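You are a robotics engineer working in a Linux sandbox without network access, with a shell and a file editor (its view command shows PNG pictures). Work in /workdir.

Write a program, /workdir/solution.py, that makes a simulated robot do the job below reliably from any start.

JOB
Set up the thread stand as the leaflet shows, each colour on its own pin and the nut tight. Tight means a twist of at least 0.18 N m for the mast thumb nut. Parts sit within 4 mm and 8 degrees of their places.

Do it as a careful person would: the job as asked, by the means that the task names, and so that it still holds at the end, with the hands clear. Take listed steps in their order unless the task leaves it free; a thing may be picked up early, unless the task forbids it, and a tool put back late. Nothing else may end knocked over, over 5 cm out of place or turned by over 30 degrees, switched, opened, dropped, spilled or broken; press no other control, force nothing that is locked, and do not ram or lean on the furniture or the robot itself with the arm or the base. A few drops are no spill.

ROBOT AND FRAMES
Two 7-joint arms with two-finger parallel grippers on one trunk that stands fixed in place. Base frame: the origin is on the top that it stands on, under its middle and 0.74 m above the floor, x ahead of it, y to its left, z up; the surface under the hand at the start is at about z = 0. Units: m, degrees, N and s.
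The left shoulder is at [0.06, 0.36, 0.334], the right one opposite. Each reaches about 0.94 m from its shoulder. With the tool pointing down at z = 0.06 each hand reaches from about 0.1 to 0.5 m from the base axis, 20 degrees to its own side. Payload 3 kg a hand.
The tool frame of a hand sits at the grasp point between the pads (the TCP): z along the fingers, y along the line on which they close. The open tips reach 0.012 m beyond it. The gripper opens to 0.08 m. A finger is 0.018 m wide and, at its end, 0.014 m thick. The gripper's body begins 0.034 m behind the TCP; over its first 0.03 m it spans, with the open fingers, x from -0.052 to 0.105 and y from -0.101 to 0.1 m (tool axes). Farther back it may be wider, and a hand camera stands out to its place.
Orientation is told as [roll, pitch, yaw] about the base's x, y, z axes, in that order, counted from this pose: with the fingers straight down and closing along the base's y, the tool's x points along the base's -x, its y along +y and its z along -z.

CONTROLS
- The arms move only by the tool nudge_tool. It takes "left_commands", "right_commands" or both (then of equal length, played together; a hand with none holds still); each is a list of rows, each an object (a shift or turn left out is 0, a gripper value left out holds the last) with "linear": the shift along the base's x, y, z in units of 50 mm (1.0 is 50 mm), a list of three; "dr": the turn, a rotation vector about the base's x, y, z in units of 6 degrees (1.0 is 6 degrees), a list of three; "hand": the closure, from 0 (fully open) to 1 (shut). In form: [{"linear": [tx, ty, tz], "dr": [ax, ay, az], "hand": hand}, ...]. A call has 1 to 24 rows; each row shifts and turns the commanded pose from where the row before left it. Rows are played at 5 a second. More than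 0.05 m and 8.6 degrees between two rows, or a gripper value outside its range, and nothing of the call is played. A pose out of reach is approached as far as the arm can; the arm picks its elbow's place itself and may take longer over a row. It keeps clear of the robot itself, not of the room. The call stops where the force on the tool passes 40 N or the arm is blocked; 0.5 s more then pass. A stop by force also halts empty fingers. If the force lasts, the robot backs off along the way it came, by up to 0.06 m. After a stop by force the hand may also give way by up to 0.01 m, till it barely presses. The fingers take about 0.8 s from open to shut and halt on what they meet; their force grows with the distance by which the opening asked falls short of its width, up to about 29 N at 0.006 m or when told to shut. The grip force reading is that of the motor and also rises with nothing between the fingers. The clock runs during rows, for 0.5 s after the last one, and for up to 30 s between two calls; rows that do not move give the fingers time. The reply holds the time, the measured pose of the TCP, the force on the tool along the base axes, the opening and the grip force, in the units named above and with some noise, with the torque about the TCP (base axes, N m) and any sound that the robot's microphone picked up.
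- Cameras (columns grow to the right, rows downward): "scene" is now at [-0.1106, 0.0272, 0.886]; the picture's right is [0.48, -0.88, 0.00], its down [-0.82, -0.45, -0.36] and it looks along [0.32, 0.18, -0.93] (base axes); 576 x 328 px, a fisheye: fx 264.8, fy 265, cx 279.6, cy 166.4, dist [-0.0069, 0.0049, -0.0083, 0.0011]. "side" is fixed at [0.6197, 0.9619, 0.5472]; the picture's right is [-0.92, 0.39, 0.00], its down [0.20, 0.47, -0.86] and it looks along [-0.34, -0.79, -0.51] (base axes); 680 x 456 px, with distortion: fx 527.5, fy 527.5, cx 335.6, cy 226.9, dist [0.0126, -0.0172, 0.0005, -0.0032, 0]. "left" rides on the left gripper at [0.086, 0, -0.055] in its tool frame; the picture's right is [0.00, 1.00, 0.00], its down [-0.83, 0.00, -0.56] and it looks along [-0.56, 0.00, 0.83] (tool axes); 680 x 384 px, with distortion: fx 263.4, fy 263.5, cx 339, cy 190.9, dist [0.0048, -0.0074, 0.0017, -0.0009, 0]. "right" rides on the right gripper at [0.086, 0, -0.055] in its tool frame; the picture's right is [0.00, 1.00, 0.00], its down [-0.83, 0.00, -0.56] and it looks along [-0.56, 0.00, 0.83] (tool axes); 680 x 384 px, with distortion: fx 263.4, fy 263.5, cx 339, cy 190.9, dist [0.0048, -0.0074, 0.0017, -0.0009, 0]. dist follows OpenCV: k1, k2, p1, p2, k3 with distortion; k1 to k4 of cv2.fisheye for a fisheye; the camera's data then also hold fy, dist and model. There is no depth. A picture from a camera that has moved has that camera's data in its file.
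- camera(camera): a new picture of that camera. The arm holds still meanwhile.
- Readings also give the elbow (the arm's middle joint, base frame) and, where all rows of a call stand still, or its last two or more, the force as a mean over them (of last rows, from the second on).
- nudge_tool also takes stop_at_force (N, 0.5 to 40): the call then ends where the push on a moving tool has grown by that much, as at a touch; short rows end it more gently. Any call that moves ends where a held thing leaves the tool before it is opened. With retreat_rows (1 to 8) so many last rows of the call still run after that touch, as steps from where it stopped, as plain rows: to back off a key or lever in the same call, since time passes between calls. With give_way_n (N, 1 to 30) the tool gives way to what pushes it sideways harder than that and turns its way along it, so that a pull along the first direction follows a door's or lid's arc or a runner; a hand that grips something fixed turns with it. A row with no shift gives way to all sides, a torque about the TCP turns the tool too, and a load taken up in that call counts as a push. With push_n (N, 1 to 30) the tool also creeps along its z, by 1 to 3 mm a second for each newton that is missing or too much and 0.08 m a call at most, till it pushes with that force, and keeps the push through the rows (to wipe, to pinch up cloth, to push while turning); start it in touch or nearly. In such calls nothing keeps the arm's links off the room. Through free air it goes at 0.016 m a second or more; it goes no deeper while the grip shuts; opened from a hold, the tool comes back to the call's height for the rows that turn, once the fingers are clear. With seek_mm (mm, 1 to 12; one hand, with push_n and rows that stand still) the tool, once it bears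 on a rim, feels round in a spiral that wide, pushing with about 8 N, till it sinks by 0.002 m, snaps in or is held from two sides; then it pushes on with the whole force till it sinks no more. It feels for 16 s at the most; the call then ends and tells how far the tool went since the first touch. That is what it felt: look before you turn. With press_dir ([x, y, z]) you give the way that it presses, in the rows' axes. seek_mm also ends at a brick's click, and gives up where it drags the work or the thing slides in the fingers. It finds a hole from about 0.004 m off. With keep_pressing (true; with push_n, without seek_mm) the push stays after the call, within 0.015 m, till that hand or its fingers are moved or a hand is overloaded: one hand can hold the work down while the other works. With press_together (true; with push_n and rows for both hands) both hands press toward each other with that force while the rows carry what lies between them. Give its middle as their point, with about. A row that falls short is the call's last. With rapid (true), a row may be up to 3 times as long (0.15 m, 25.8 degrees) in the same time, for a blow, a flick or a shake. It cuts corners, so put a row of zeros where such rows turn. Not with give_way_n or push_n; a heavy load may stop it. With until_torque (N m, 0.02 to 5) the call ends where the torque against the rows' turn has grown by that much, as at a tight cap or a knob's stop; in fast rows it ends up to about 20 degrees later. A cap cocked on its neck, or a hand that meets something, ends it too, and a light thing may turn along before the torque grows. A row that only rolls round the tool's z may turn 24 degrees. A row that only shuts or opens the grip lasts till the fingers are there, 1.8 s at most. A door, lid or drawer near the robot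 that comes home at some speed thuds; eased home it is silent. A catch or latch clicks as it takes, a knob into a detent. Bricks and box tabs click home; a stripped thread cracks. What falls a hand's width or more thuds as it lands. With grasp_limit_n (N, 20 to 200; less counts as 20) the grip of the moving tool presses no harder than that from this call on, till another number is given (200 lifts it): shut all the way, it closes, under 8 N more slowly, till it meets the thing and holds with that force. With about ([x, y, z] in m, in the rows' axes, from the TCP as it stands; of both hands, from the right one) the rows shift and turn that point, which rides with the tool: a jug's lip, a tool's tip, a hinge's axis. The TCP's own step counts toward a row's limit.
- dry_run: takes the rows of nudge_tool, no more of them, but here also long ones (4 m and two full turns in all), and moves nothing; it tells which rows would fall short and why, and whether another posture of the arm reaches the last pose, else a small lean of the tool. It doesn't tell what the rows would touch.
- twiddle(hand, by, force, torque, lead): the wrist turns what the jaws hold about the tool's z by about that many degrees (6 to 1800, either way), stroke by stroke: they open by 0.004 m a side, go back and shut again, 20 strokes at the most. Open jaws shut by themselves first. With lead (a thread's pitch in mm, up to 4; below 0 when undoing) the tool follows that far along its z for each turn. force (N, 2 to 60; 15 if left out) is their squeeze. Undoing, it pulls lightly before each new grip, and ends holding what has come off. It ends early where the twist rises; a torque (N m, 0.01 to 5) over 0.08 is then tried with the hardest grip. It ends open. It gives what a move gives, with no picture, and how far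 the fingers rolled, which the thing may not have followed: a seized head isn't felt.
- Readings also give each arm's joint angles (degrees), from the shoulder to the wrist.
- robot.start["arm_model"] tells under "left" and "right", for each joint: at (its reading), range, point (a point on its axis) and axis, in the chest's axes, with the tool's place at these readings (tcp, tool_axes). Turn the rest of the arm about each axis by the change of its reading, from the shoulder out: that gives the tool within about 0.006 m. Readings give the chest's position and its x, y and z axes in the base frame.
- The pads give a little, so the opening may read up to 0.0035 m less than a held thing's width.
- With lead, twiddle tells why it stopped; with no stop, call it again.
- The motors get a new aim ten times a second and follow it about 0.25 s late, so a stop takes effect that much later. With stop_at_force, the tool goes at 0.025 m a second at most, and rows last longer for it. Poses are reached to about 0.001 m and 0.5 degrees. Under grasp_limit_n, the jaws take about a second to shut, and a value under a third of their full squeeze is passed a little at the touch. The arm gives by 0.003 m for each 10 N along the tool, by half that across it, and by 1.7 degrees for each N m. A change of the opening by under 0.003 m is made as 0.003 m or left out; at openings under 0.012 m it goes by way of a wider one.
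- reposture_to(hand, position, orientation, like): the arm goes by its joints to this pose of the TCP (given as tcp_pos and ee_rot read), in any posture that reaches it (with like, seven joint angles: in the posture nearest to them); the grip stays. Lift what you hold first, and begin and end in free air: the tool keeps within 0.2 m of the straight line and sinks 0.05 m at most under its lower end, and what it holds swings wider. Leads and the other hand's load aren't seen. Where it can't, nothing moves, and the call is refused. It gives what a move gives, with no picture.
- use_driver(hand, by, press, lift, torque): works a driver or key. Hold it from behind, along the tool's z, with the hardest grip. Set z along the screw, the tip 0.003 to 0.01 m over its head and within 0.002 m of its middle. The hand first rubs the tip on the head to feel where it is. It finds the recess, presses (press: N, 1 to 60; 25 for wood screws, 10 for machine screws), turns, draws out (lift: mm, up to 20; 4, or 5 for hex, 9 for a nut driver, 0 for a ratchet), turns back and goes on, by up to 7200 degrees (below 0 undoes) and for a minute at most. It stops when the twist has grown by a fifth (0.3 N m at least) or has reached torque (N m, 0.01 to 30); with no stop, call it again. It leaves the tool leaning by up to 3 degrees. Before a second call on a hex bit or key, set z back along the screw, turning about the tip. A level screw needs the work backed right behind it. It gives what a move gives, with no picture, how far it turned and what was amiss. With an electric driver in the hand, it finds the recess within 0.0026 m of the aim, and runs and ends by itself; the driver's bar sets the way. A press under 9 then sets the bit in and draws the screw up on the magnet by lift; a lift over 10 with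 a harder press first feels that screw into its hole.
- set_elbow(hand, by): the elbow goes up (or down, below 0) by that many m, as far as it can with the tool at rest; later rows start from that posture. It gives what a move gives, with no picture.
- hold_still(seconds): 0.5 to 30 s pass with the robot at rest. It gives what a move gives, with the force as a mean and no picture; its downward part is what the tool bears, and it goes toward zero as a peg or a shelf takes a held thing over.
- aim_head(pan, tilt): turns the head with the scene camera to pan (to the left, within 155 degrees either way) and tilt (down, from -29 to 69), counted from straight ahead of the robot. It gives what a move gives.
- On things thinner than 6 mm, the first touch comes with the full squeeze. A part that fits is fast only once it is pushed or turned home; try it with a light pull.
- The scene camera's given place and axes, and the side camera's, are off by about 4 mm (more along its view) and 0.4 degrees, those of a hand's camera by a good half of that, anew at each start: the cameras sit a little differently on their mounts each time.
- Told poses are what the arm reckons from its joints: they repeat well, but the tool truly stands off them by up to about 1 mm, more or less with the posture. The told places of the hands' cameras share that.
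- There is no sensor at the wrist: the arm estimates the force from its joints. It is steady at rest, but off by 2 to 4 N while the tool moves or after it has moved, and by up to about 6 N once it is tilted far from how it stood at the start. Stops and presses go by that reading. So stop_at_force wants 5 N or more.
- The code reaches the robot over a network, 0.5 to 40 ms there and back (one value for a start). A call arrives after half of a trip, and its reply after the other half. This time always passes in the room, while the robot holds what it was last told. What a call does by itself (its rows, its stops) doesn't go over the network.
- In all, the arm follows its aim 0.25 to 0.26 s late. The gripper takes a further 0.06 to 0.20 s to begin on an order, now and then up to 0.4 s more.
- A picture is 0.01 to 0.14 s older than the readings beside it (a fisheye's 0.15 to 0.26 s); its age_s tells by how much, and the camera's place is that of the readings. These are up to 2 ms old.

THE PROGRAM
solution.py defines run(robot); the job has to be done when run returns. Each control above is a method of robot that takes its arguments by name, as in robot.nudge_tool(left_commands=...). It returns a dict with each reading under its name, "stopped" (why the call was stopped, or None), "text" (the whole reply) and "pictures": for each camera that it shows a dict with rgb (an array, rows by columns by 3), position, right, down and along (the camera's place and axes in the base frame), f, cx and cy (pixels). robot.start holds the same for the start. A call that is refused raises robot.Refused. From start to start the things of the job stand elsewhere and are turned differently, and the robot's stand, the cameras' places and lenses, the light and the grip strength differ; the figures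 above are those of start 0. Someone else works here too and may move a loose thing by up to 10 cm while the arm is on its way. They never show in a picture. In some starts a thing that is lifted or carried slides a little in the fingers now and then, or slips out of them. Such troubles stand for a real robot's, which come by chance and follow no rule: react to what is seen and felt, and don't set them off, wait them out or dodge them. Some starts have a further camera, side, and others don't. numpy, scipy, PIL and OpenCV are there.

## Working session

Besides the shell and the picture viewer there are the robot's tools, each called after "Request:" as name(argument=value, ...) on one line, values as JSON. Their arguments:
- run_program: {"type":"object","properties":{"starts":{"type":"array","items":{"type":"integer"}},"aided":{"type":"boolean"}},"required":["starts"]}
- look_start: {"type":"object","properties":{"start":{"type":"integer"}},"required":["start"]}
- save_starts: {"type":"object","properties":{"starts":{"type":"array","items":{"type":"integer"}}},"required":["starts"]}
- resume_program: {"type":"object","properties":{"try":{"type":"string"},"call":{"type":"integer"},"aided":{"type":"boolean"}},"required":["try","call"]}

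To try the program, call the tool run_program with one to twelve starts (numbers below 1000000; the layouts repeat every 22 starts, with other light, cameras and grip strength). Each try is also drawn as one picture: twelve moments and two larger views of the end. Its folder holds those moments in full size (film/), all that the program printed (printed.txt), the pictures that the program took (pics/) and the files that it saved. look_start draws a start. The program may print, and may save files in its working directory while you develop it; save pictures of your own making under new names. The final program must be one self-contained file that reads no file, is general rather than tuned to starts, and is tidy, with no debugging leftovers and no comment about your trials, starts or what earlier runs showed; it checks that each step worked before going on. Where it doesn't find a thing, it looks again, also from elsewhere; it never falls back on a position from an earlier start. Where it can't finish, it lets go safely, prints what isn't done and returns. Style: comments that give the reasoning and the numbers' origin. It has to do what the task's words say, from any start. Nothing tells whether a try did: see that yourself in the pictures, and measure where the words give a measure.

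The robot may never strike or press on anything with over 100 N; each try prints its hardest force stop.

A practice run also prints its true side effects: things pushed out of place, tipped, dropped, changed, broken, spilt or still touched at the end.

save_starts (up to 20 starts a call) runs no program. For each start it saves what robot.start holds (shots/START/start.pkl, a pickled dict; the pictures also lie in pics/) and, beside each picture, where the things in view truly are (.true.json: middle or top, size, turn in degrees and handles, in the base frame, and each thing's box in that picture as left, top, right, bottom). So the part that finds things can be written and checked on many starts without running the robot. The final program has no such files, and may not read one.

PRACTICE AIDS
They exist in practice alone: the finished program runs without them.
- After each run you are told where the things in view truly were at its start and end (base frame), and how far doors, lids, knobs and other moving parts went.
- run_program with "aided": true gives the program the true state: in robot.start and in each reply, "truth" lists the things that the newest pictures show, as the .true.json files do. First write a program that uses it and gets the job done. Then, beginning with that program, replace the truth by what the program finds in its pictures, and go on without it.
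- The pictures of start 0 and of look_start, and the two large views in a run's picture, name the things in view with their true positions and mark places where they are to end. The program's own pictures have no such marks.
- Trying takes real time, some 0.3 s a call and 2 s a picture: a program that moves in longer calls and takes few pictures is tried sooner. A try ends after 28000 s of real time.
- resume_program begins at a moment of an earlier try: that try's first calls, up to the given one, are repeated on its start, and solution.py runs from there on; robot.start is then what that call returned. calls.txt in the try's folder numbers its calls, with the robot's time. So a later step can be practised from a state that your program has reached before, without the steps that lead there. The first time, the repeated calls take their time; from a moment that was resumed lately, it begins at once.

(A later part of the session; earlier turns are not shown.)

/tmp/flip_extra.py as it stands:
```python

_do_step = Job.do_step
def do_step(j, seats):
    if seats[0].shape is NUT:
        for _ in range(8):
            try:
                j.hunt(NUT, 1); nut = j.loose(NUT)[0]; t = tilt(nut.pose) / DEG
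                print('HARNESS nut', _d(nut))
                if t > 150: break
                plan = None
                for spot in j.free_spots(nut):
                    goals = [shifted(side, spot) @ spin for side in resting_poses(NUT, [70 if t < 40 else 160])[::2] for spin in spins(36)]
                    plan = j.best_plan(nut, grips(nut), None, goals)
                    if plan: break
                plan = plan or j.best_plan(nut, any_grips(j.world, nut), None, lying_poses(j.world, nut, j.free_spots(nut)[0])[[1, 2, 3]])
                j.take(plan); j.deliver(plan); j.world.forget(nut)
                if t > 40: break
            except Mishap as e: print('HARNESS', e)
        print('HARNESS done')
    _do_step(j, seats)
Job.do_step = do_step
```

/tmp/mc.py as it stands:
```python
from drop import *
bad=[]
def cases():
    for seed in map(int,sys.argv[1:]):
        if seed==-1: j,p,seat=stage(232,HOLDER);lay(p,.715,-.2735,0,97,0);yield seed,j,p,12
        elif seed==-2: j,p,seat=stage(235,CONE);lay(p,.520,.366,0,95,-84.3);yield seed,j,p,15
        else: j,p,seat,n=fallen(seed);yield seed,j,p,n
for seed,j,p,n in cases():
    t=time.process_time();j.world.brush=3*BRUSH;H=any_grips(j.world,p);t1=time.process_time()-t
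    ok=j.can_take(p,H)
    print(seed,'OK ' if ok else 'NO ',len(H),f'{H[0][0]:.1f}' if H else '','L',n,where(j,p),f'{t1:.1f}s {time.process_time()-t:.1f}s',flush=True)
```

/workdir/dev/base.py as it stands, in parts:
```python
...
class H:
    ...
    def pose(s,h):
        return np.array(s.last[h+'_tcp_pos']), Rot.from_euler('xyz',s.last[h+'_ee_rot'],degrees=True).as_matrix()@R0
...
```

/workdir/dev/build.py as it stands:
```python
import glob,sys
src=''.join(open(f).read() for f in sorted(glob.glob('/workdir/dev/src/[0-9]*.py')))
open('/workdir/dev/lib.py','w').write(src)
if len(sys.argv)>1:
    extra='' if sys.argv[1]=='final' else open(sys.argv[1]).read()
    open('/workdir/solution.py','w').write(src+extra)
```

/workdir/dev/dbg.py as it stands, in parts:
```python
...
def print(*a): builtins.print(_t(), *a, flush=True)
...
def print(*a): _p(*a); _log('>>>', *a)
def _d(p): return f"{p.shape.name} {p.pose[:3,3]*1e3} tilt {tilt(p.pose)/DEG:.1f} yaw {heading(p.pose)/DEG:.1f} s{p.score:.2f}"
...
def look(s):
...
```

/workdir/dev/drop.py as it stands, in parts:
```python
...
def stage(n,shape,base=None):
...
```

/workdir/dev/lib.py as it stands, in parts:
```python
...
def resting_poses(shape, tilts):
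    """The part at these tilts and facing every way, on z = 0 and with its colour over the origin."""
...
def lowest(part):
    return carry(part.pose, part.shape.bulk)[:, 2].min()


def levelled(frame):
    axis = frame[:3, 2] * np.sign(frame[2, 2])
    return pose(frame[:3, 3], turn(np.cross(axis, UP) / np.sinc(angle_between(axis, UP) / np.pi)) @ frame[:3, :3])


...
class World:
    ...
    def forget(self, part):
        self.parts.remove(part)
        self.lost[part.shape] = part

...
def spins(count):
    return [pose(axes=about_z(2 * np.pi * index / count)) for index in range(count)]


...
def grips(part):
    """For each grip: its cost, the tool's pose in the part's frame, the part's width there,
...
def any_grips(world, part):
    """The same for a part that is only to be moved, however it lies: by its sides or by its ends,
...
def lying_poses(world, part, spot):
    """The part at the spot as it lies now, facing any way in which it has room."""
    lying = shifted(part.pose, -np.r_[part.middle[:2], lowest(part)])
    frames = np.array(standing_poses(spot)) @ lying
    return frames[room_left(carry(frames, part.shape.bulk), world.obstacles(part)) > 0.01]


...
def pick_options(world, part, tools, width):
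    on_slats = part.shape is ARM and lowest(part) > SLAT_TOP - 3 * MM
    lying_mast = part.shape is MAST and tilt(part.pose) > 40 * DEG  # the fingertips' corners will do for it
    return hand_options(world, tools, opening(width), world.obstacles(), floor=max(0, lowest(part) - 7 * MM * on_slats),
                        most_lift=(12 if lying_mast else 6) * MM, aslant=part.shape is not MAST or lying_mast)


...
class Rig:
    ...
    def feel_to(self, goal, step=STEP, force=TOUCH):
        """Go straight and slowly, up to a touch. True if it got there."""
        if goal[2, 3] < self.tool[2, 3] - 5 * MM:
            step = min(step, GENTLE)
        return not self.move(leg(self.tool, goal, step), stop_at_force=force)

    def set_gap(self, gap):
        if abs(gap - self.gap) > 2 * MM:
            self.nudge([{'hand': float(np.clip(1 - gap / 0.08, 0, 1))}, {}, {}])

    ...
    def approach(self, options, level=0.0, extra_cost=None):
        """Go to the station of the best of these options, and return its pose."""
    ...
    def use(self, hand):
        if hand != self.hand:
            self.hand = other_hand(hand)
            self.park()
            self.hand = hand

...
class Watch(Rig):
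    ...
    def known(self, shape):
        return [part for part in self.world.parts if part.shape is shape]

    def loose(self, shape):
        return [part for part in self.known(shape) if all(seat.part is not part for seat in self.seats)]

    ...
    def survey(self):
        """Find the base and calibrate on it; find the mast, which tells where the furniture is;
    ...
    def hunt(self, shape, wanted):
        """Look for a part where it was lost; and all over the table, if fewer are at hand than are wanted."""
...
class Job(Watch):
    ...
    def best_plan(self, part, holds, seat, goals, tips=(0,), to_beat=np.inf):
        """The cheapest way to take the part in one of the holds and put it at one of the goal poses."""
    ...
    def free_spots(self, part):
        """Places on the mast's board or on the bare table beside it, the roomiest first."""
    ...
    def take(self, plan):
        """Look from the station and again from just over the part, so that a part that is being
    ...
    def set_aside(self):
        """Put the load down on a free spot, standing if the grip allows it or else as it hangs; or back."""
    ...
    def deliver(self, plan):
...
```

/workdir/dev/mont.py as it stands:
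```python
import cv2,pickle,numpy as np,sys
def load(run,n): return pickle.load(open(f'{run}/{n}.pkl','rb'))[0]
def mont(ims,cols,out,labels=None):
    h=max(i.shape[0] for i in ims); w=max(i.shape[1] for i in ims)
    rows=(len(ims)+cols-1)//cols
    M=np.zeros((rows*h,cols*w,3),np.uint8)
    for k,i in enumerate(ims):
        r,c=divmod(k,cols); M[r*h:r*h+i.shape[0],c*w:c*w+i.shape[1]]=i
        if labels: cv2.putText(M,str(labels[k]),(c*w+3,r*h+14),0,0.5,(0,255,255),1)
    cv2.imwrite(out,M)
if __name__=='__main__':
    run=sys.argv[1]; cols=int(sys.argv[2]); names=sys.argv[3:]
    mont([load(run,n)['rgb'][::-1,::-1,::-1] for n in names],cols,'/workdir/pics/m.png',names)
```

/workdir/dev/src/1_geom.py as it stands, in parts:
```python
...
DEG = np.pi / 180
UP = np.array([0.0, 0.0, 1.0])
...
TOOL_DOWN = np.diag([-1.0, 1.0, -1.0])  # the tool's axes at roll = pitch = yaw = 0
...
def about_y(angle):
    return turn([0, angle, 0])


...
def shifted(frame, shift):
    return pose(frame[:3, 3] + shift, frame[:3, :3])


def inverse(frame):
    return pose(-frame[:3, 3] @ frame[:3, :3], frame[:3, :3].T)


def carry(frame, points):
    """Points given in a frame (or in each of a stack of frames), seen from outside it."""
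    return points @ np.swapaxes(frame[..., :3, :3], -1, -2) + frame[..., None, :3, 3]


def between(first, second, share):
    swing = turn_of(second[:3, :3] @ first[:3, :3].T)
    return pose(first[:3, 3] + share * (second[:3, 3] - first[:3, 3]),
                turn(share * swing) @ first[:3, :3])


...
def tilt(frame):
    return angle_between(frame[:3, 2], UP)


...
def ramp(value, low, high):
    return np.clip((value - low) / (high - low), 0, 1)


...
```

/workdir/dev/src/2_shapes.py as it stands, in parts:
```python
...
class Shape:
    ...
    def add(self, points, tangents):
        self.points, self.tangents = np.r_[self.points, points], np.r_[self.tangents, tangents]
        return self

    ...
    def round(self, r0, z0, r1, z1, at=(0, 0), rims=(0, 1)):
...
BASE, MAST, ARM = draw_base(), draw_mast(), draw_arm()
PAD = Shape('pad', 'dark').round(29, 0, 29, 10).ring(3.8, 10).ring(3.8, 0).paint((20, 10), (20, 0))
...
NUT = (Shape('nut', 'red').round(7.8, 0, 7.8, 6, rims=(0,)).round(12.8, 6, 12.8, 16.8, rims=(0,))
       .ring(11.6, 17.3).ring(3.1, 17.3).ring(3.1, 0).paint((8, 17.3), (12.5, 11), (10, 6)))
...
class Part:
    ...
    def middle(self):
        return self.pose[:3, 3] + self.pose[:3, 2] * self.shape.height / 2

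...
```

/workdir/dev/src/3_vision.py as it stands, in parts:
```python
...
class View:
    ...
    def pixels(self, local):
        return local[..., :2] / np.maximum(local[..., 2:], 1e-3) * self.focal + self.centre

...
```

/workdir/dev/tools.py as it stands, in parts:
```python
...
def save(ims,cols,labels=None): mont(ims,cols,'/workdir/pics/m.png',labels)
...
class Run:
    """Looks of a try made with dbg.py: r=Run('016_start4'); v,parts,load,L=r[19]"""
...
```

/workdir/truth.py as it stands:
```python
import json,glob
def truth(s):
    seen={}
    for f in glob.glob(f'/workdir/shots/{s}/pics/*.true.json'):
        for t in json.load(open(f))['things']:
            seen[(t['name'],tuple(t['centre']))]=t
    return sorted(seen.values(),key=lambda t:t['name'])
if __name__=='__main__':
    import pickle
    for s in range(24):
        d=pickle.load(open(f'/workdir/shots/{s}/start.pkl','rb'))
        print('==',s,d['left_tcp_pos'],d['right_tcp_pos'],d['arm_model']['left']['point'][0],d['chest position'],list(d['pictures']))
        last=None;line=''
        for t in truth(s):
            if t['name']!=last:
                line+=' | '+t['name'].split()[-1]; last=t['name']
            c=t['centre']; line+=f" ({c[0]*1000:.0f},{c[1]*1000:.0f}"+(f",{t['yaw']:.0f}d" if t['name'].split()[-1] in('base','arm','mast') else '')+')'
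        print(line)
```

```bash
cd /workdir/dev; export OMP_NUM_THREADS=1 PYTHONPATH=$PYTHONPATH:.; mkdir -p lay; cp /tmp/lay*.pkl lay/ ; cp /tmp/chain.py /tmp/mc.py /tmp/flip_extra.py . ; cat > /tmp/a.py <<'EOF'
from drop import *
for n in range(22):
    j,p,seat=stage(n,PAD)
    for s in j.seats: s.part=None
    j.world.parts=[Part(SH[a],levelled(q)) for a,q in pickle.load(open(f'/tmp/lay{n%22}.pkl','rb')) if a!='mast']+j.known(MAST)
    nut=j.known(NUT)[0];out=[]
    for spot in j.free_spots(nut)[:3]:
        goals = [shifted(side, spot) @ spin for side in resting_poses(NUT, [70])[::2] for spin in spins(2)]
        plan = j.best_plan(nut, grips(nut), None, goals)
        if plan: out.append((spot*1e3,round(plan.cost,1)));break
    print(n,nut.middle*1e3,out,flush=True)
EOF
python3 /tmp/a.py; grep -c "round a nut" ../runs/04[0-4]*/printed.txt ../runs/03*/printed.txt | grep -v ":0"
```

```text
0 [ 303.5 -222.3   15.9] [(array([360., -85.,   8.]), np.float64(8.2))]
1 [ 501.9 -303.3   15.1] []
2 [ 324.6 -348.5   17.4] [(array([200., -25.,   0.]), np.float64(9.8))]
3 [ 318.3 -434.2   21.2] [(array([200.,  -5.,   0.]), np.float64(11.1))]
4 [ 243.4 -120.8   13.6] [(array([260.,  75.,   0.]), np.float64(7.1))]
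5 [ 338.6 -274.7   17.5] [(array([200.,  -5.,   0.]), np.float64(7.6))]
6 [ 523.4 -344.8   17. ] []
7 [ 313.  -391.3   16.1] [(array([ 200., -105.,    0.]), np.float64(9.5))]
8 [ 276.1 -465.3   12.8] [(array([ 500., -105.,    0.]), np.float64(12.2))]
9 [ 305.8 -220.6   14.9] [(array([200.,  55.,   0.]), np.float64(7.2))]
10 [ 504.  -410.1   14.8] []
11 [ 339.3 -324.4   13. ] [(array([220.,   5.,   0.]), np.float64(9.0))]
12 [ 235.2 -217.6   14.1] [(array([200.,  15.,   0.]), np.float64(7.3))]
13 [ 234.4 -185.4   15.4] [(array([200.,  -5.,   0.]), np.float64(6.4))]
14 [ 307.8 -505.5   14.2] []
15 [ 311.9 -191.    15.1] [(array([260.,  -5.,   8.]), np.float64(7.1))]
16 [ 304.8 -463.6   13.7] [(array([ 500., -225.,    0.]), np.float64(20.1))]
17 [ 530.6 -268.5    8.9] []
18 [ 260.6 -377.9   15.3] [(array([440.,  -5.,   0.]), np.float64(17.6))]
19 [ 337.6 -326.4   16.8] [(array([200.,   5.,   0.]), np.float64(7.6))]
20 [ 279.8 -224.9   17. ] [(array([300.,  -5.,   8.]), np.float64(8.1))]
21 [ 291.7 -348.7   16.3] [(array([200., -45.,   0.]), np.float64(7.4))]
../runs/042_start201/printed.txt:2
../runs/043_start223/printed.txt:1
../runs/044_start237/printed.txt:1
../runs/044_start240/printed.txt:3
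../runs/030_start91/printed.txt:1
../runs/031_start83/printed.txt:8
../runs/032_start105/printed.txt:1
../runs/038_start157/printed.txt:1
../runs/039_start171/printed.txt:2
```

View /workdir/runs/048_start232/film.png

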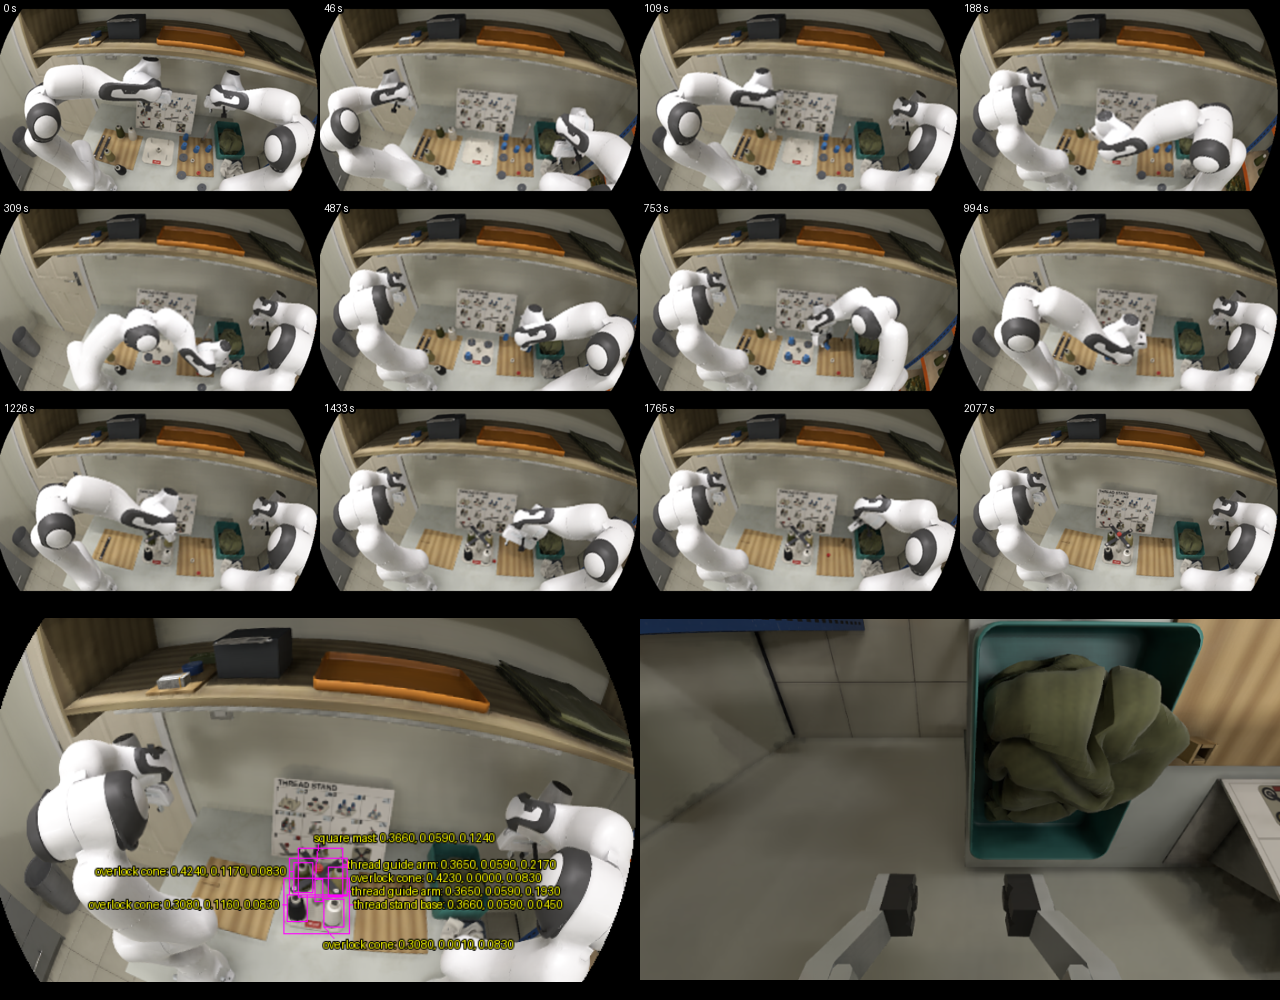

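```bash
cd /workdir/dev; export OMP_NUM_THREADS=1 PYTHONPATH=$PYTHONPATH:.; cat dbg.py > /tmp/nutdata.py; cat >> /tmp/nutdata.py <<'EOF'

def _true_nut(j):
    return next((t for t in (j._truth or []) if 'nut' in t['name']), None)
def _collect(j, nut):
    real = nut.pose; nut.pose = pose([*nut.middle[:2], lowest(nut)]); t = None
    for lean in (0, 45, -26):
        tools = [nut.pose @ spin @ pose(UP * .0155, about_y(lean * DEG) @ TOOL_DOWN) for spin in spins(36)]
        try:
            j.set_gap(.036); top = nut.pose[2, 3] + .017
            tool = j.approach(pick_options(j.world, nut, tools, .025), level=top); above = j.tool
            a = j.look(); t = _true_nut(j) or t
            j.feel_to(between(tool, above, ramp(top + 0.024, tool[2, 3], above[2, 3])))
            b = j.look(); t = _true_nut(j) or t
            print('DATA', lean, a.n, b.n, t and (t['centre'], t['tilt']))
        except Mishap as e: print('skip', lean, e)
    nut.pose = real
    return t
def _do(j):
    j.survey(); seen = set()
    for _ in range(12):
        try:
            j.hunt(NUT, 1); nut = j.loose(NUT)[0]; t = tilt(nut.pose) / DEG
            print('HARNESS nut', _d(nut))
            if t < 30 or t > 150:
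                j.use('right' if nut.middle[1] < -.1 or nut.middle[0] > .3 else 'left')
                if t > 150 or 'up' not in seen or 'second' in seen:
                    tr = _collect(j, nut); seen.add('up'); seen.discard('second')
                    t = tr['tilt'] if tr else t
                if t > 150: return
                nut.pose = pose([*nut.middle[:2], lowest(nut)])
            plan = None
            for spot in j.free_spots(nut):
                goals = [shifted(side, spot) @ spin for side in resting_poses(NUT, [70 if t < 40 else 160 if t > 70 else 90])[::2] for spin in spins(36)]
                plan = j.best_plan(nut, grips(nut), None, goals)
                if plan: break
            plan = plan or j.best_plan(nut, any_grips(j.world, nut), None, lying_poses(j.world, nut, j.free_spots(nut)[0])[[3, 4, 5]])
            j.take(plan); j.deliver(plan); j.world.forget(nut)
            if t > 70: seen.add('second')
        except Mishap as e:
            print('HARNESS', e)
            if j.load: j.set_aside()
Job.do = _do
EOF
python3 build.py /tmp/nutdata.py
```

```text
(no output)
```

Request:
run_program(starts=[22,26,37,42], aided=true)

```text
start 22: the program ran to its end; ended at 1152 s after 613 calls; force stops 0; side effects: none; picture: runs/049_start22/film.png
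truly, at the start (base frame, m): thread stand base middle [0.348, 0.154, 0.045], turned -88.0 degrees; cone pad middle [0.229, -0.007, 0.013], turned 28.0 degrees; cone holder middle [0.42, -0.01, 0.033], turned -90.0 degrees; overlock cone middle [0.345, 0.332, 0.067], turned -94.0 degrees; cone pad middle [0.253, -0.1, 0.013], turned -90.0 degrees; cone holder middle [0.415, -0.09, 0.033], turned -90.0 degrees; overlock cone middle [0.296, 0.424, 0.067], turned 9.0 degrees; cone pad middle [0.138, -0.19, 0.005], turned -128.0 degrees; cone holder middle [0.466, -0.197, 0.033], turned -143.0 degrees; overlock cone middle [0.252, 0.338, 0.067], turned -94.0 degrees; cone pad middle [0.34, -0.012, 0.013], turned -90.0 degrees; cone holder middle [0.485, -0.06, 0.033], turned -90.0 degrees; overlock cone middle [0.402, 0.424, 0.067], turned -72.0 degrees; square mast middle [0.483, -0.145, 0.118], turned -90.0 degrees; thread guide arm middle [0.321, 0.522, 0.018], turned -4.0 degrees; thread guide arm middle [0.324, 0.572, 0.018], turned -4.0 degrees
truly, at the end (base frame, m): thread stand base middle [0.348, 0.154, 0.045], turned -88.0 degrees; cone pad middle [0.229, -0.008, 0.013], turned 28.0 degrees; cone holder middle [0.42, -0.011, 0.033], turned -90.0 degrees; overlock cone middle [0.345, 0.332, 0.067], turned -94.0 degrees; cone pad middle [0.253, -0.101, 0.013], turned -90.0 degrees; cone holder middle [0.415, -0.091, 0.033], turned -90.0 degrees; overlock cone middle [0.296, 0.424, 0.067], turned 9.0 degrees; cone pad middle [0.138, -0.19, 0.005], turned -128.0 degrees; cone holder middle [0.466, -0.197, 0.033], turned -143.0 degrees; overlock cone middle [0.252, 0.338, 0.067], turned -94.0 degrees; cone pad middle [0.34, -0.013, 0.013], turned -90.0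 degrees; cone holder middle [0.485, -0.06, 0.033], turned -90.0 degrees; overlock cone middle [0.402, 0.424, 0.067], turned -72.0 degrees; square mast middle [0.483, -0.145, 0.118], turned -90.0 degrees; thread guide arm middle [0.321, 0.522, 0.018], turned -4.0 degrees; thread guide arm middle [0.324, 0.572, 0.018], turned -4.0 degrees
[ 128.6   57 c101 p28] survey 18 parts
[ 128.6   57 c101 p28] HARNESS nut nut [ 303.5 -222.3    8.8] tilt 0.0 yaw 0.1 s0.75
[ 163.6   57 c104 p28] skip 0 the right arm finds no way there
[ 177.5   57 c111 p30] DATA 45 29 30 None
[ 195.4   58 c119 p32] DATA -26 31 32 None
[ 284.8   61 c166 p38] HARNESS nut nut [ 381.5 -167.9   20.8] tilt 90.0 yaw -63.6 s0.85
[ 366.7   66 c206 p44] HARNESS nut nut [ 387.9 -152.6   20.8] tilt 89.9 yaw -126.9 s0.80
[ 453.3   73 c249 p50] HARNESS nut nut [ 374.  -158.    20.7] tilt 88.7 yaw -45.0 s0.65
[ 539.9   78 c290 p56] HARNESS nut nut [ 374.6 -164.2   20.8] tilt 90.1 yaw -128.6 s0.77
[ 568.7   82 c302 p58] HARNESS a nut is not where it was
[ 591.8   83 c318 p61] HARNESS nut nut [ 294.9 -167.8   20.9] tilt 90.3 yaw -169.9 s0.68
[ 658.2   88 c350 p67] HARNESS nut nut [ 383.4 -178.2   21. ] tilt 90.8 yaw -74.3 s0.83
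[ 744.1   93 c392 p73] HARNESS nut nut [ 385.4 -151.6   20.9] tilt 89.5 yaw -124.0 s0.72
[ 826.8   98 c432 p79] HARNESS nut nut [ 373.8 -160.4   20.7] tilt 88.9 yaw -34.0 s0.71
[ 911.9  103 c474 p85] HARNESS nut nut [ 376.9 -165.3   21. ] tilt 90.6 yaw -136.2 s0.78
[ 995.9  108 c515 p91] HARNESS nut nut [ 384.  -169.3   20.8] tilt 89.8 yaw 132.8 s0.80
[1078.8  113 c557 p97] HARNESS nut nut [ 389.1 -153.    20.8] tilt 89.7 yaw -134.7 s0.75
[1151.7  117 c588 p100] Not done: pad for black, pad for white, pad for green, pad for khaki, holder for black, holder for white, holder for green, holder for khaki, mast, black cone, white cone, green cone, khaki cone, lower guide arm, spacer, upper guide arm, nut, tightening the nut.
[1151.7  117 c588 p100] END

start 26: the program ran to its end; ended at 496 s after 278 calls; force stops 0; side effects: none; picture: runs/049_start26/film.png
truly, at the start (base frame, m): thread stand base middle [0.417, 0.143, 0.045], turned -91.0 degrees; cone pad middle [0.22, -0.001, 0.013], turned 4.0 degrees; cone holder middle [0.42, -0.01, 0.033], turned -90.0 degrees; overlock cone middle [0.345, 0.338, 0.067], turned -91.0 degrees; cone pad middle [0.343, -0.095, 0.013], turned -79.0 degrees; cone holder middle [0.415, -0.09, 0.033], turned -90.0 degrees; overlock cone middle [0.271, 0.444, 0.067], turned 114.0 degrees; cone pad middle [0.148, -0.191, 0.005], turned -31.0 degrees; cone holder middle [0.45, -0.193, 0.033], turned 158.0 degrees; overlock cone middle [0.251, 0.34, 0.067], turned -91.0 degrees; cone pad middle [0.34, -0.012, 0.013], turned -90.0 degrees; cone holder middle [0.485, -0.06, 0.033], turned -90.0 degrees; overlock cone middle [0.38, 0.428, 0.067], turned -27.0 degrees; square mast middle [0.483, -0.145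, 0.118], turned -90.0 degrees; thread guide arm middle [0.312, 0.527, 0.018], turned -1.0 degrees; thread guide arm middle [0.313, 0.577, 0.018], turned -1.0 degrees
truly, at the end (base frame, m): thread stand base middle [0.417, 0.143, 0.045], turned -91.0 degrees; cone pad middle [0.22, -0.001, 0.013], turned 4.0 degrees; cone holder middle [0.42, -0.01, 0.033], turned -90.0 degrees; overlock cone middle [0.345, 0.338, 0.067], turned -91.0 degrees; cone pad middle [0.343, -0.095, 0.013], turned -79.0 degrees; cone holder middle [0.415, -0.09, 0.033], turned -90.0 degrees; overlock cone middle [0.271, 0.444, 0.067], turned 114.0 degrees; cone pad middle [0.148, -0.191, 0.005], turned -31.0 degrees; cone holder middle [0.45, -0.193, 0.033], turned 158.0 degrees; overlock cone middle [0.251, 0.34, 0.067], turned -91.0 degrees; cone pad middle [0.34, -0.012, 0.013], turned -90.0 degrees; cone holder middle [0.485, -0.06, 0.033], turned -90.0 degrees; overlock cone middle [0.38, 0.428, 0.067], turned -27.0 degrees; square mast middle [0.483, -0.145, 0.118], turned -90.0 degrees; thread guide arm middle [0.312, 0.527, 0.018], turned -1.0 degrees; thread guide arm middle [0.313, 0.577, 0.018], turned -1.0 degrees
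[ 138.7   57 c100 p28] survey 18 parts
[ 138.7   57 c100 p28] HARNESS nut nut [ 242.2 -118.9    8. ] tilt 0.0 yaw 0.1 s0.88
[ 175.0   57 c104 p28] skip 0 the right arm finds no way there
[ 190.7   58 c112 p30] DATA 45 29 30 None
[ 208.7   58 c120 p32] DATA -26 31 32 None
[ 278.3   62 c154 p38] HARNESS nut nut [264.1  77.6  12.7] tilt 88.8 yaw 145.6 s0.83
[ 359.4   66 c195 p44] HARNESS nut nut [250.3  76.2   0. ] tilt 0.0 yaw 0.0 s0.78
[ 377.3   67 c202 p46] DATA 0 45 46 None
[ 394.4   67 c211 p48] DATA 45 47 48 None
[ 413.6   67 c220 p50] DATA -26 49 50 None
[ 431.3   70 c230 p51] HARNESS a nut is not where it was
[ 451.6   71 c245 p54] HARNESS nut nut [242.1 153.8  17.6] tilt 180.0 yaw 180.0 s0.83
[ 453.9   71 c246 p54] skip 0 the left arm finds no way there
[ 468.1   72 c253 p56] DATA 45 55 56 None
[ 487.7   72 c262 p58] DATA -26 57 58 None
[ 496.1   72 c266 p58] Not done: pad for black, pad for white, pad for green, pad for khaki, holder for black, holder for white, holder for green, holder for khaki, mast, black cone, white cone, green cone, khaki cone, lower guide arm, spacer, upper guide arm, nut, tightening the nut.
[ 496.1   72 c266 p58] END

start 37: the program ran to its end; ended at 432 s after 255 calls; force stops 0; side effects: none; picture: runs/049_start37/film.png
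truly, at the start (base frame, m): thread stand base middle [0.355, 0.15, 0.045], turned -90.0 degrees; cone pad middle [0.151, -0.012, 0.005], turned -124.0 degrees; cone holder middle [0.42, -0.01, 0.033], turned -90.0 degrees; overlock cone middle [0.408, 0.31, 0.067], turned 153.0 degrees; cone pad middle [0.253, -0.1, 0.013], turned -90.0 degrees; cone holder middle [0.397, -0.115, 0.033], turned 11.0 degrees; overlock cone middle [0.231, 0.424, 0.067], turned -79.0 degrees; cone pad middle [0.146, -0.162, 0.005], turned -136.0 degrees; cone holder middle [0.415, -0.185, 0.033], turned -90.0 degrees; overlock cone middle [0.304, 0.324, 0.067], turned 93.0 degrees; cone pad middle [0.34, -0.012, 0.013], turned -90.0 degrees; cone holder middle [0.498, -0.048, 0.033], turned 16.0 degrees; overlock cone middle [0.424, 0.423, 0.067], turned -85.0 degrees; square mast middle [0.483, -0.145, 0.118], turned -90.0 degrees; thread guide arm middle [0.32, 0.51, 0.018], turned 0.0 degrees; thread guide arm middle [0.32, 0.56, 0.018], turned 0.0 degrees
truly, at the end (base frame, m): thread stand base middle [0.355, 0.15, 0.045], turned -90.0 degrees; cone pad middle [0.151, -0.012, 0.005], turned -124.0 degrees; cone holder middle [0.42, -0.01, 0.033], turned -90.0 degrees; overlock cone middle [0.408, 0.31, 0.067], turned 153.0 degrees; cone pad middle [0.253, -0.1, 0.013], turned -90.0 degrees; cone holder middle [0.397, -0.115, 0.033], turned 11.0 degrees; overlock cone middle [0.231, 0.424, 0.067], turned -79.0 degrees; cone pad middle [0.146, -0.162, 0.005], turned -136.0 degrees; cone holder middle [0.415, -0.185, 0.033], turned -90.0 degrees; overlock cone middle [0.304, 0.324, 0.067], turned 93.0 degrees; cone pad middle [0.34, -0.012, 0.013], turned -90.0 degrees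; cone holder middle [0.498, -0.048, 0.033], turned 16.0 degrees; overlock cone middle [0.424, 0.423, 0.067], turned -85.0 degrees; square mast middle [0.483, -0.145, 0.118], turned -90.0 degrees; thread guide arm middle [0.32, 0.51, 0.018], turned 0.0 degrees; thread guide arm middle [0.32, 0.56, 0.018], turned 0.0 degrees
[ 126.1   28 c101 p28] survey 18 parts
[ 126.1   28 c101 p28] HARNESS nut nut [ 312.2 -189.     8.6] tilt 0.0 yaw 0.0 s0.87
[ 153.8   28 c105 p28] skip 0 the right arm finds no way there
[ 167.9   28 c112 p30] DATA 45 29 30 None
[ 167.9   28 c112 p30] skip -26 the right arm finds no way there
[ 253.4   32 c157 p36] HARNESS nut nut [241.1  -3.3  20.8] tilt 89.8 yaw -124.6 s0.77
[ 272.4   36 c164 p38] HARNESS a nut is not where it was
[ 283.9   38 c174 p41] HARNESS nut nut [291.8 -20.5  21. ] tilt 90.7 yaw 19.0 s0.80
[ 366.2   40 c215 p47] HARNESS nut nut [236.2 -10.1  25.1] tilt 180.0 yaw -179.9 s0.78
[ 390.4   41 c227 p49] DATA 0 48 49 None
[ 405.5   41 c234 p51] DATA 45 50 51 None
[ 424.2   41 c242 p53] DATA -26 52 53 None
[ 431.8   42 c246 p53] Not done: pad for black, pad for white, pad for green, pad for khaki, holder for black, holder for white, holder for green, holder for khaki, mast, black cone, white cone, green cone, khaki cone, lower guide arm, spacer, upper guide arm, nut, tightening the nut.
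[ 431.8   42 c246 p53] END

start 42: the program ran to its end; ended at 452 s after 268 calls; force stops 0; side effects: none; picture: runs/049_start42/film.png
truly, at the start (base frame, m): thread stand base middle [0.343, 0.148, 0.045], turned -91.0 degrees; cone pad middle [0.217, -0.014, 0.013], turned 45.0 degrees; cone holder middle [0.376, -0.015, 0.033], turned -179.0 degrees; overlock cone middle [0.456, 0.373, 0.067], turned 150.0 degrees; cone pad middle [0.253, -0.1, 0.013], turned -90.0 degrees; cone holder middle [0.424, -0.074, 0.033], turned 1.0 degrees; overlock cone middle [0.232, 0.422, 0.067], turned 163.0 degrees; cone pad middle [0.137, -0.227, 0.005], turned -42.0 degrees; cone holder middle [0.437, -0.2, 0.033], turned 7.0 degrees; overlock cone middle [0.258, 0.336, 0.067], turned -95.0 degrees; cone pad middle [0.343, -0.177, 0.013], turned 178.0 degrees; cone holder middle [0.485, -0.06, 0.033], turned -90.0 degrees; overlock cone middle [0.354, 0.44, 0.067], turned -64.0 degrees; square mast middle [0.483, -0.145, 0.118], turned -90.0 degrees; thread guide arm middle [0.33, 0.519, 0.018], turned -5.0 degrees; thread guide arm middle [0.334, 0.569, 0.018], turned -5.0 degrees
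truly, at the end (base frame, m): thread stand base middle [0.343, 0.148, 0.045], turned -91.0 degrees; cone pad middle [0.217, -0.014, 0.013], turned 45.0 degrees; cone holder middle [0.376, -0.015, 0.033], turned -179.0 degrees; overlock cone middle [0.456, 0.373, 0.067], turned 150.0 degrees; cone pad middle [0.253, -0.1, 0.013], turned -90.0 degrees; cone holder middle [0.424, -0.074, 0.033], turned 1.0 degrees; overlock cone middle [0.232, 0.422, 0.067], turned 163.0 degrees; cone pad middle [0.137, -0.227, 0.005], turned -42.0 degrees; cone holder middle [0.437, -0.2, 0.033], turned 7.0 degrees; overlock cone middle [0.258, 0.336, 0.067], turned -95.0 degrees; cone pad middle [0.343, -0.177, 0.013], turned 178.0 degrees; cone holder middle [0.485, -0.06, 0.033], turned -90.0 degrees; overlock cone middle [0.354, 0.44, 0.067], turned -64.0 degrees; square mast middle [0.483, -0.145, 0.118], turned -90.0 degrees; thread guide arm middle [0.33, 0.519, 0.018], turned -5.0 degrees; thread guide arm middle [0.334, 0.569, 0.018], turned -5.0 degrees
[ 136.0   61 c99 p28] survey 18 parts
[ 136.0   61 c99 p28] HARNESS nut nut [ 280.8 -224.9    8.4] tilt 0.0 yaw 0.0 s0.83
[ 171.0   61 c102 p28] skip 0 the right arm finds no way there
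[ 185.2   61 c109 p30] DATA 45 29 30 None
[ 203.0   61 c117 p32] DATA -26 31 32 None
[ 288.8   65 c162 p38] HARNESS nut nut [301.   -0.9  21.1] tilt 90.9 yaw 60.3 s0.81
[ 355.1   70 c193 p44] HARNESS nut nut [292.2  -9.8  20.7] tilt 88.8 yaw 30.5 s0.74
[ 373.6   70 c205 p45] HARNESS things have changed round a nut
[ 373.6   70 c205 p45] HARNESS nut nut [294.1  -9.8  21.5] tilt 82.3 yaw 31.4 s0.59
[ 383.9   71 c210 p47] HARNESS things have changed round a nut
[ 383.9   71 c210 p47] HARNESS nut nut [293.9  -9.8  21.9] tilt 90.1 yaw 176.9 s0.56
[ 386.9   71 c213 p48] HARNESS things have changed round a nut
[ 386.9   71 c213 p48] HARNESS nut nut [293.7 -10.4  22.5] tilt 82.4 yaw 31.7 s0.60
[ 397.1   72 c218 p50] HARNESS things have changed round a nut
[ 397.1   72 c218 p50] HARNESS nut nut [294.1  -9.3  21.5] tilt 89.7 yaw 57.7 s0.55
[ 400.1   72 c221 p51] HARNESS things have changed round a nut
[ 400.1   72 c221 p51] HARNESS nut nut [293.7 -10.   22.1] tilt 83.3 yaw 31.9 s0.59
[ 410.3   72 c226 p53] HARNESS things have changed round a nut
[ 410.3   72 c226 p53] HARNESS nut nut [293.8  -9.7  22.1] tilt 90.8 yaw -160.9 s0.54
[ 413.3   73 c229 p54] HARNESS things have changed round a nut
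[ 413.3   73 c229 p54] HARNESS nut nut [293.5 -10.2  22.5] tilt 84.1 yaw 32.9 s0.60
[ 423.6   73 c234 p56] HARNESS things have changed round a nut
[ 423.6   73 c234 p56] HARNESS nut nut [293.8  -9.7  22. ] tilt 90.3 yaw -179.4 s0.57
[ 426.6   73 c237 p57] HARNESS things have changed round a nut
[ 426.6   73 c237 p57] HARNESS nut nut [293.6 -10.1  21.9] tilt 82.4 yaw 33.3 s0.61
[ 436.6   74 c242 p59] HARNESS things have changed round a nut
[ 452.0   74 c252 p59] Not done: pad for black, pad for white, pad for green, pad for khaki, holder for black, holder for white, holder for green, holder for khaki, mast, black cone, white cone, green cone, khaki cone, lower guide arm, spacer, upper guide arm, nut, tightening the nut.
[ 452.0   74 c252 p59] END
```

```bash
cd /workdir/dev; export OMP_NUM_THREADS=1 PYTHONPATH=$PYTHONPATH:.; cat > /tmp/a.py <<'EOF'
from tools import *
def crop(v,mid,size=150,span=.05):
    c=v.pixels(carry(inverse(v.pose),mid[None]))[0];d=np.linalg.norm(mid-v.pose[:3,3]);sc=size/(span/d*263)
    A=np.array([[-sc,0,size/2+sc*c[0]],[0,-sc,size/2+sc*c[1]]])
    im=cv2.warpAffine(np.clip(v.image,0,255).astype(np.uint8)[...,::-1].copy(),A,(size,size),flags=cv2.INTER_CUBIC)
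    return np.clip(im*(190/np.percentile(im,95)),0,255).astype(np.uint8)
ims=[];labs=[]
for s,ns in ((22,[29,30,31,32,37,38,39,40,41,43,44,45,46,47,51,52,53]),(26,[29,30,31,32,39,40,45,46,47,48,49,50,55,56,57,58]),(37,[29,30,42,43,48,49,50,51,52,53]),(42,[29,30,31,32,39,40,41,42,43,44,45,46,47,48,49,50,51])):
    r=Run(f'049_start{s}')
    for n in ns:
        v,parts,load,l=r[n];k=n
        while not any(p.shape is NUT for p in parts): k+=1;parts=r[k][1]
        nut=[p for p in parts if p.shape is NUT][0]
        ims.append(crop(v,nut.middle));labs.append(f'{s}:{n} t{tilt(nut.pose)/DEG:.0f}')
save(ims,10,labs)
EOF
python3 /tmp/a.py
```

```text
(no output)
```

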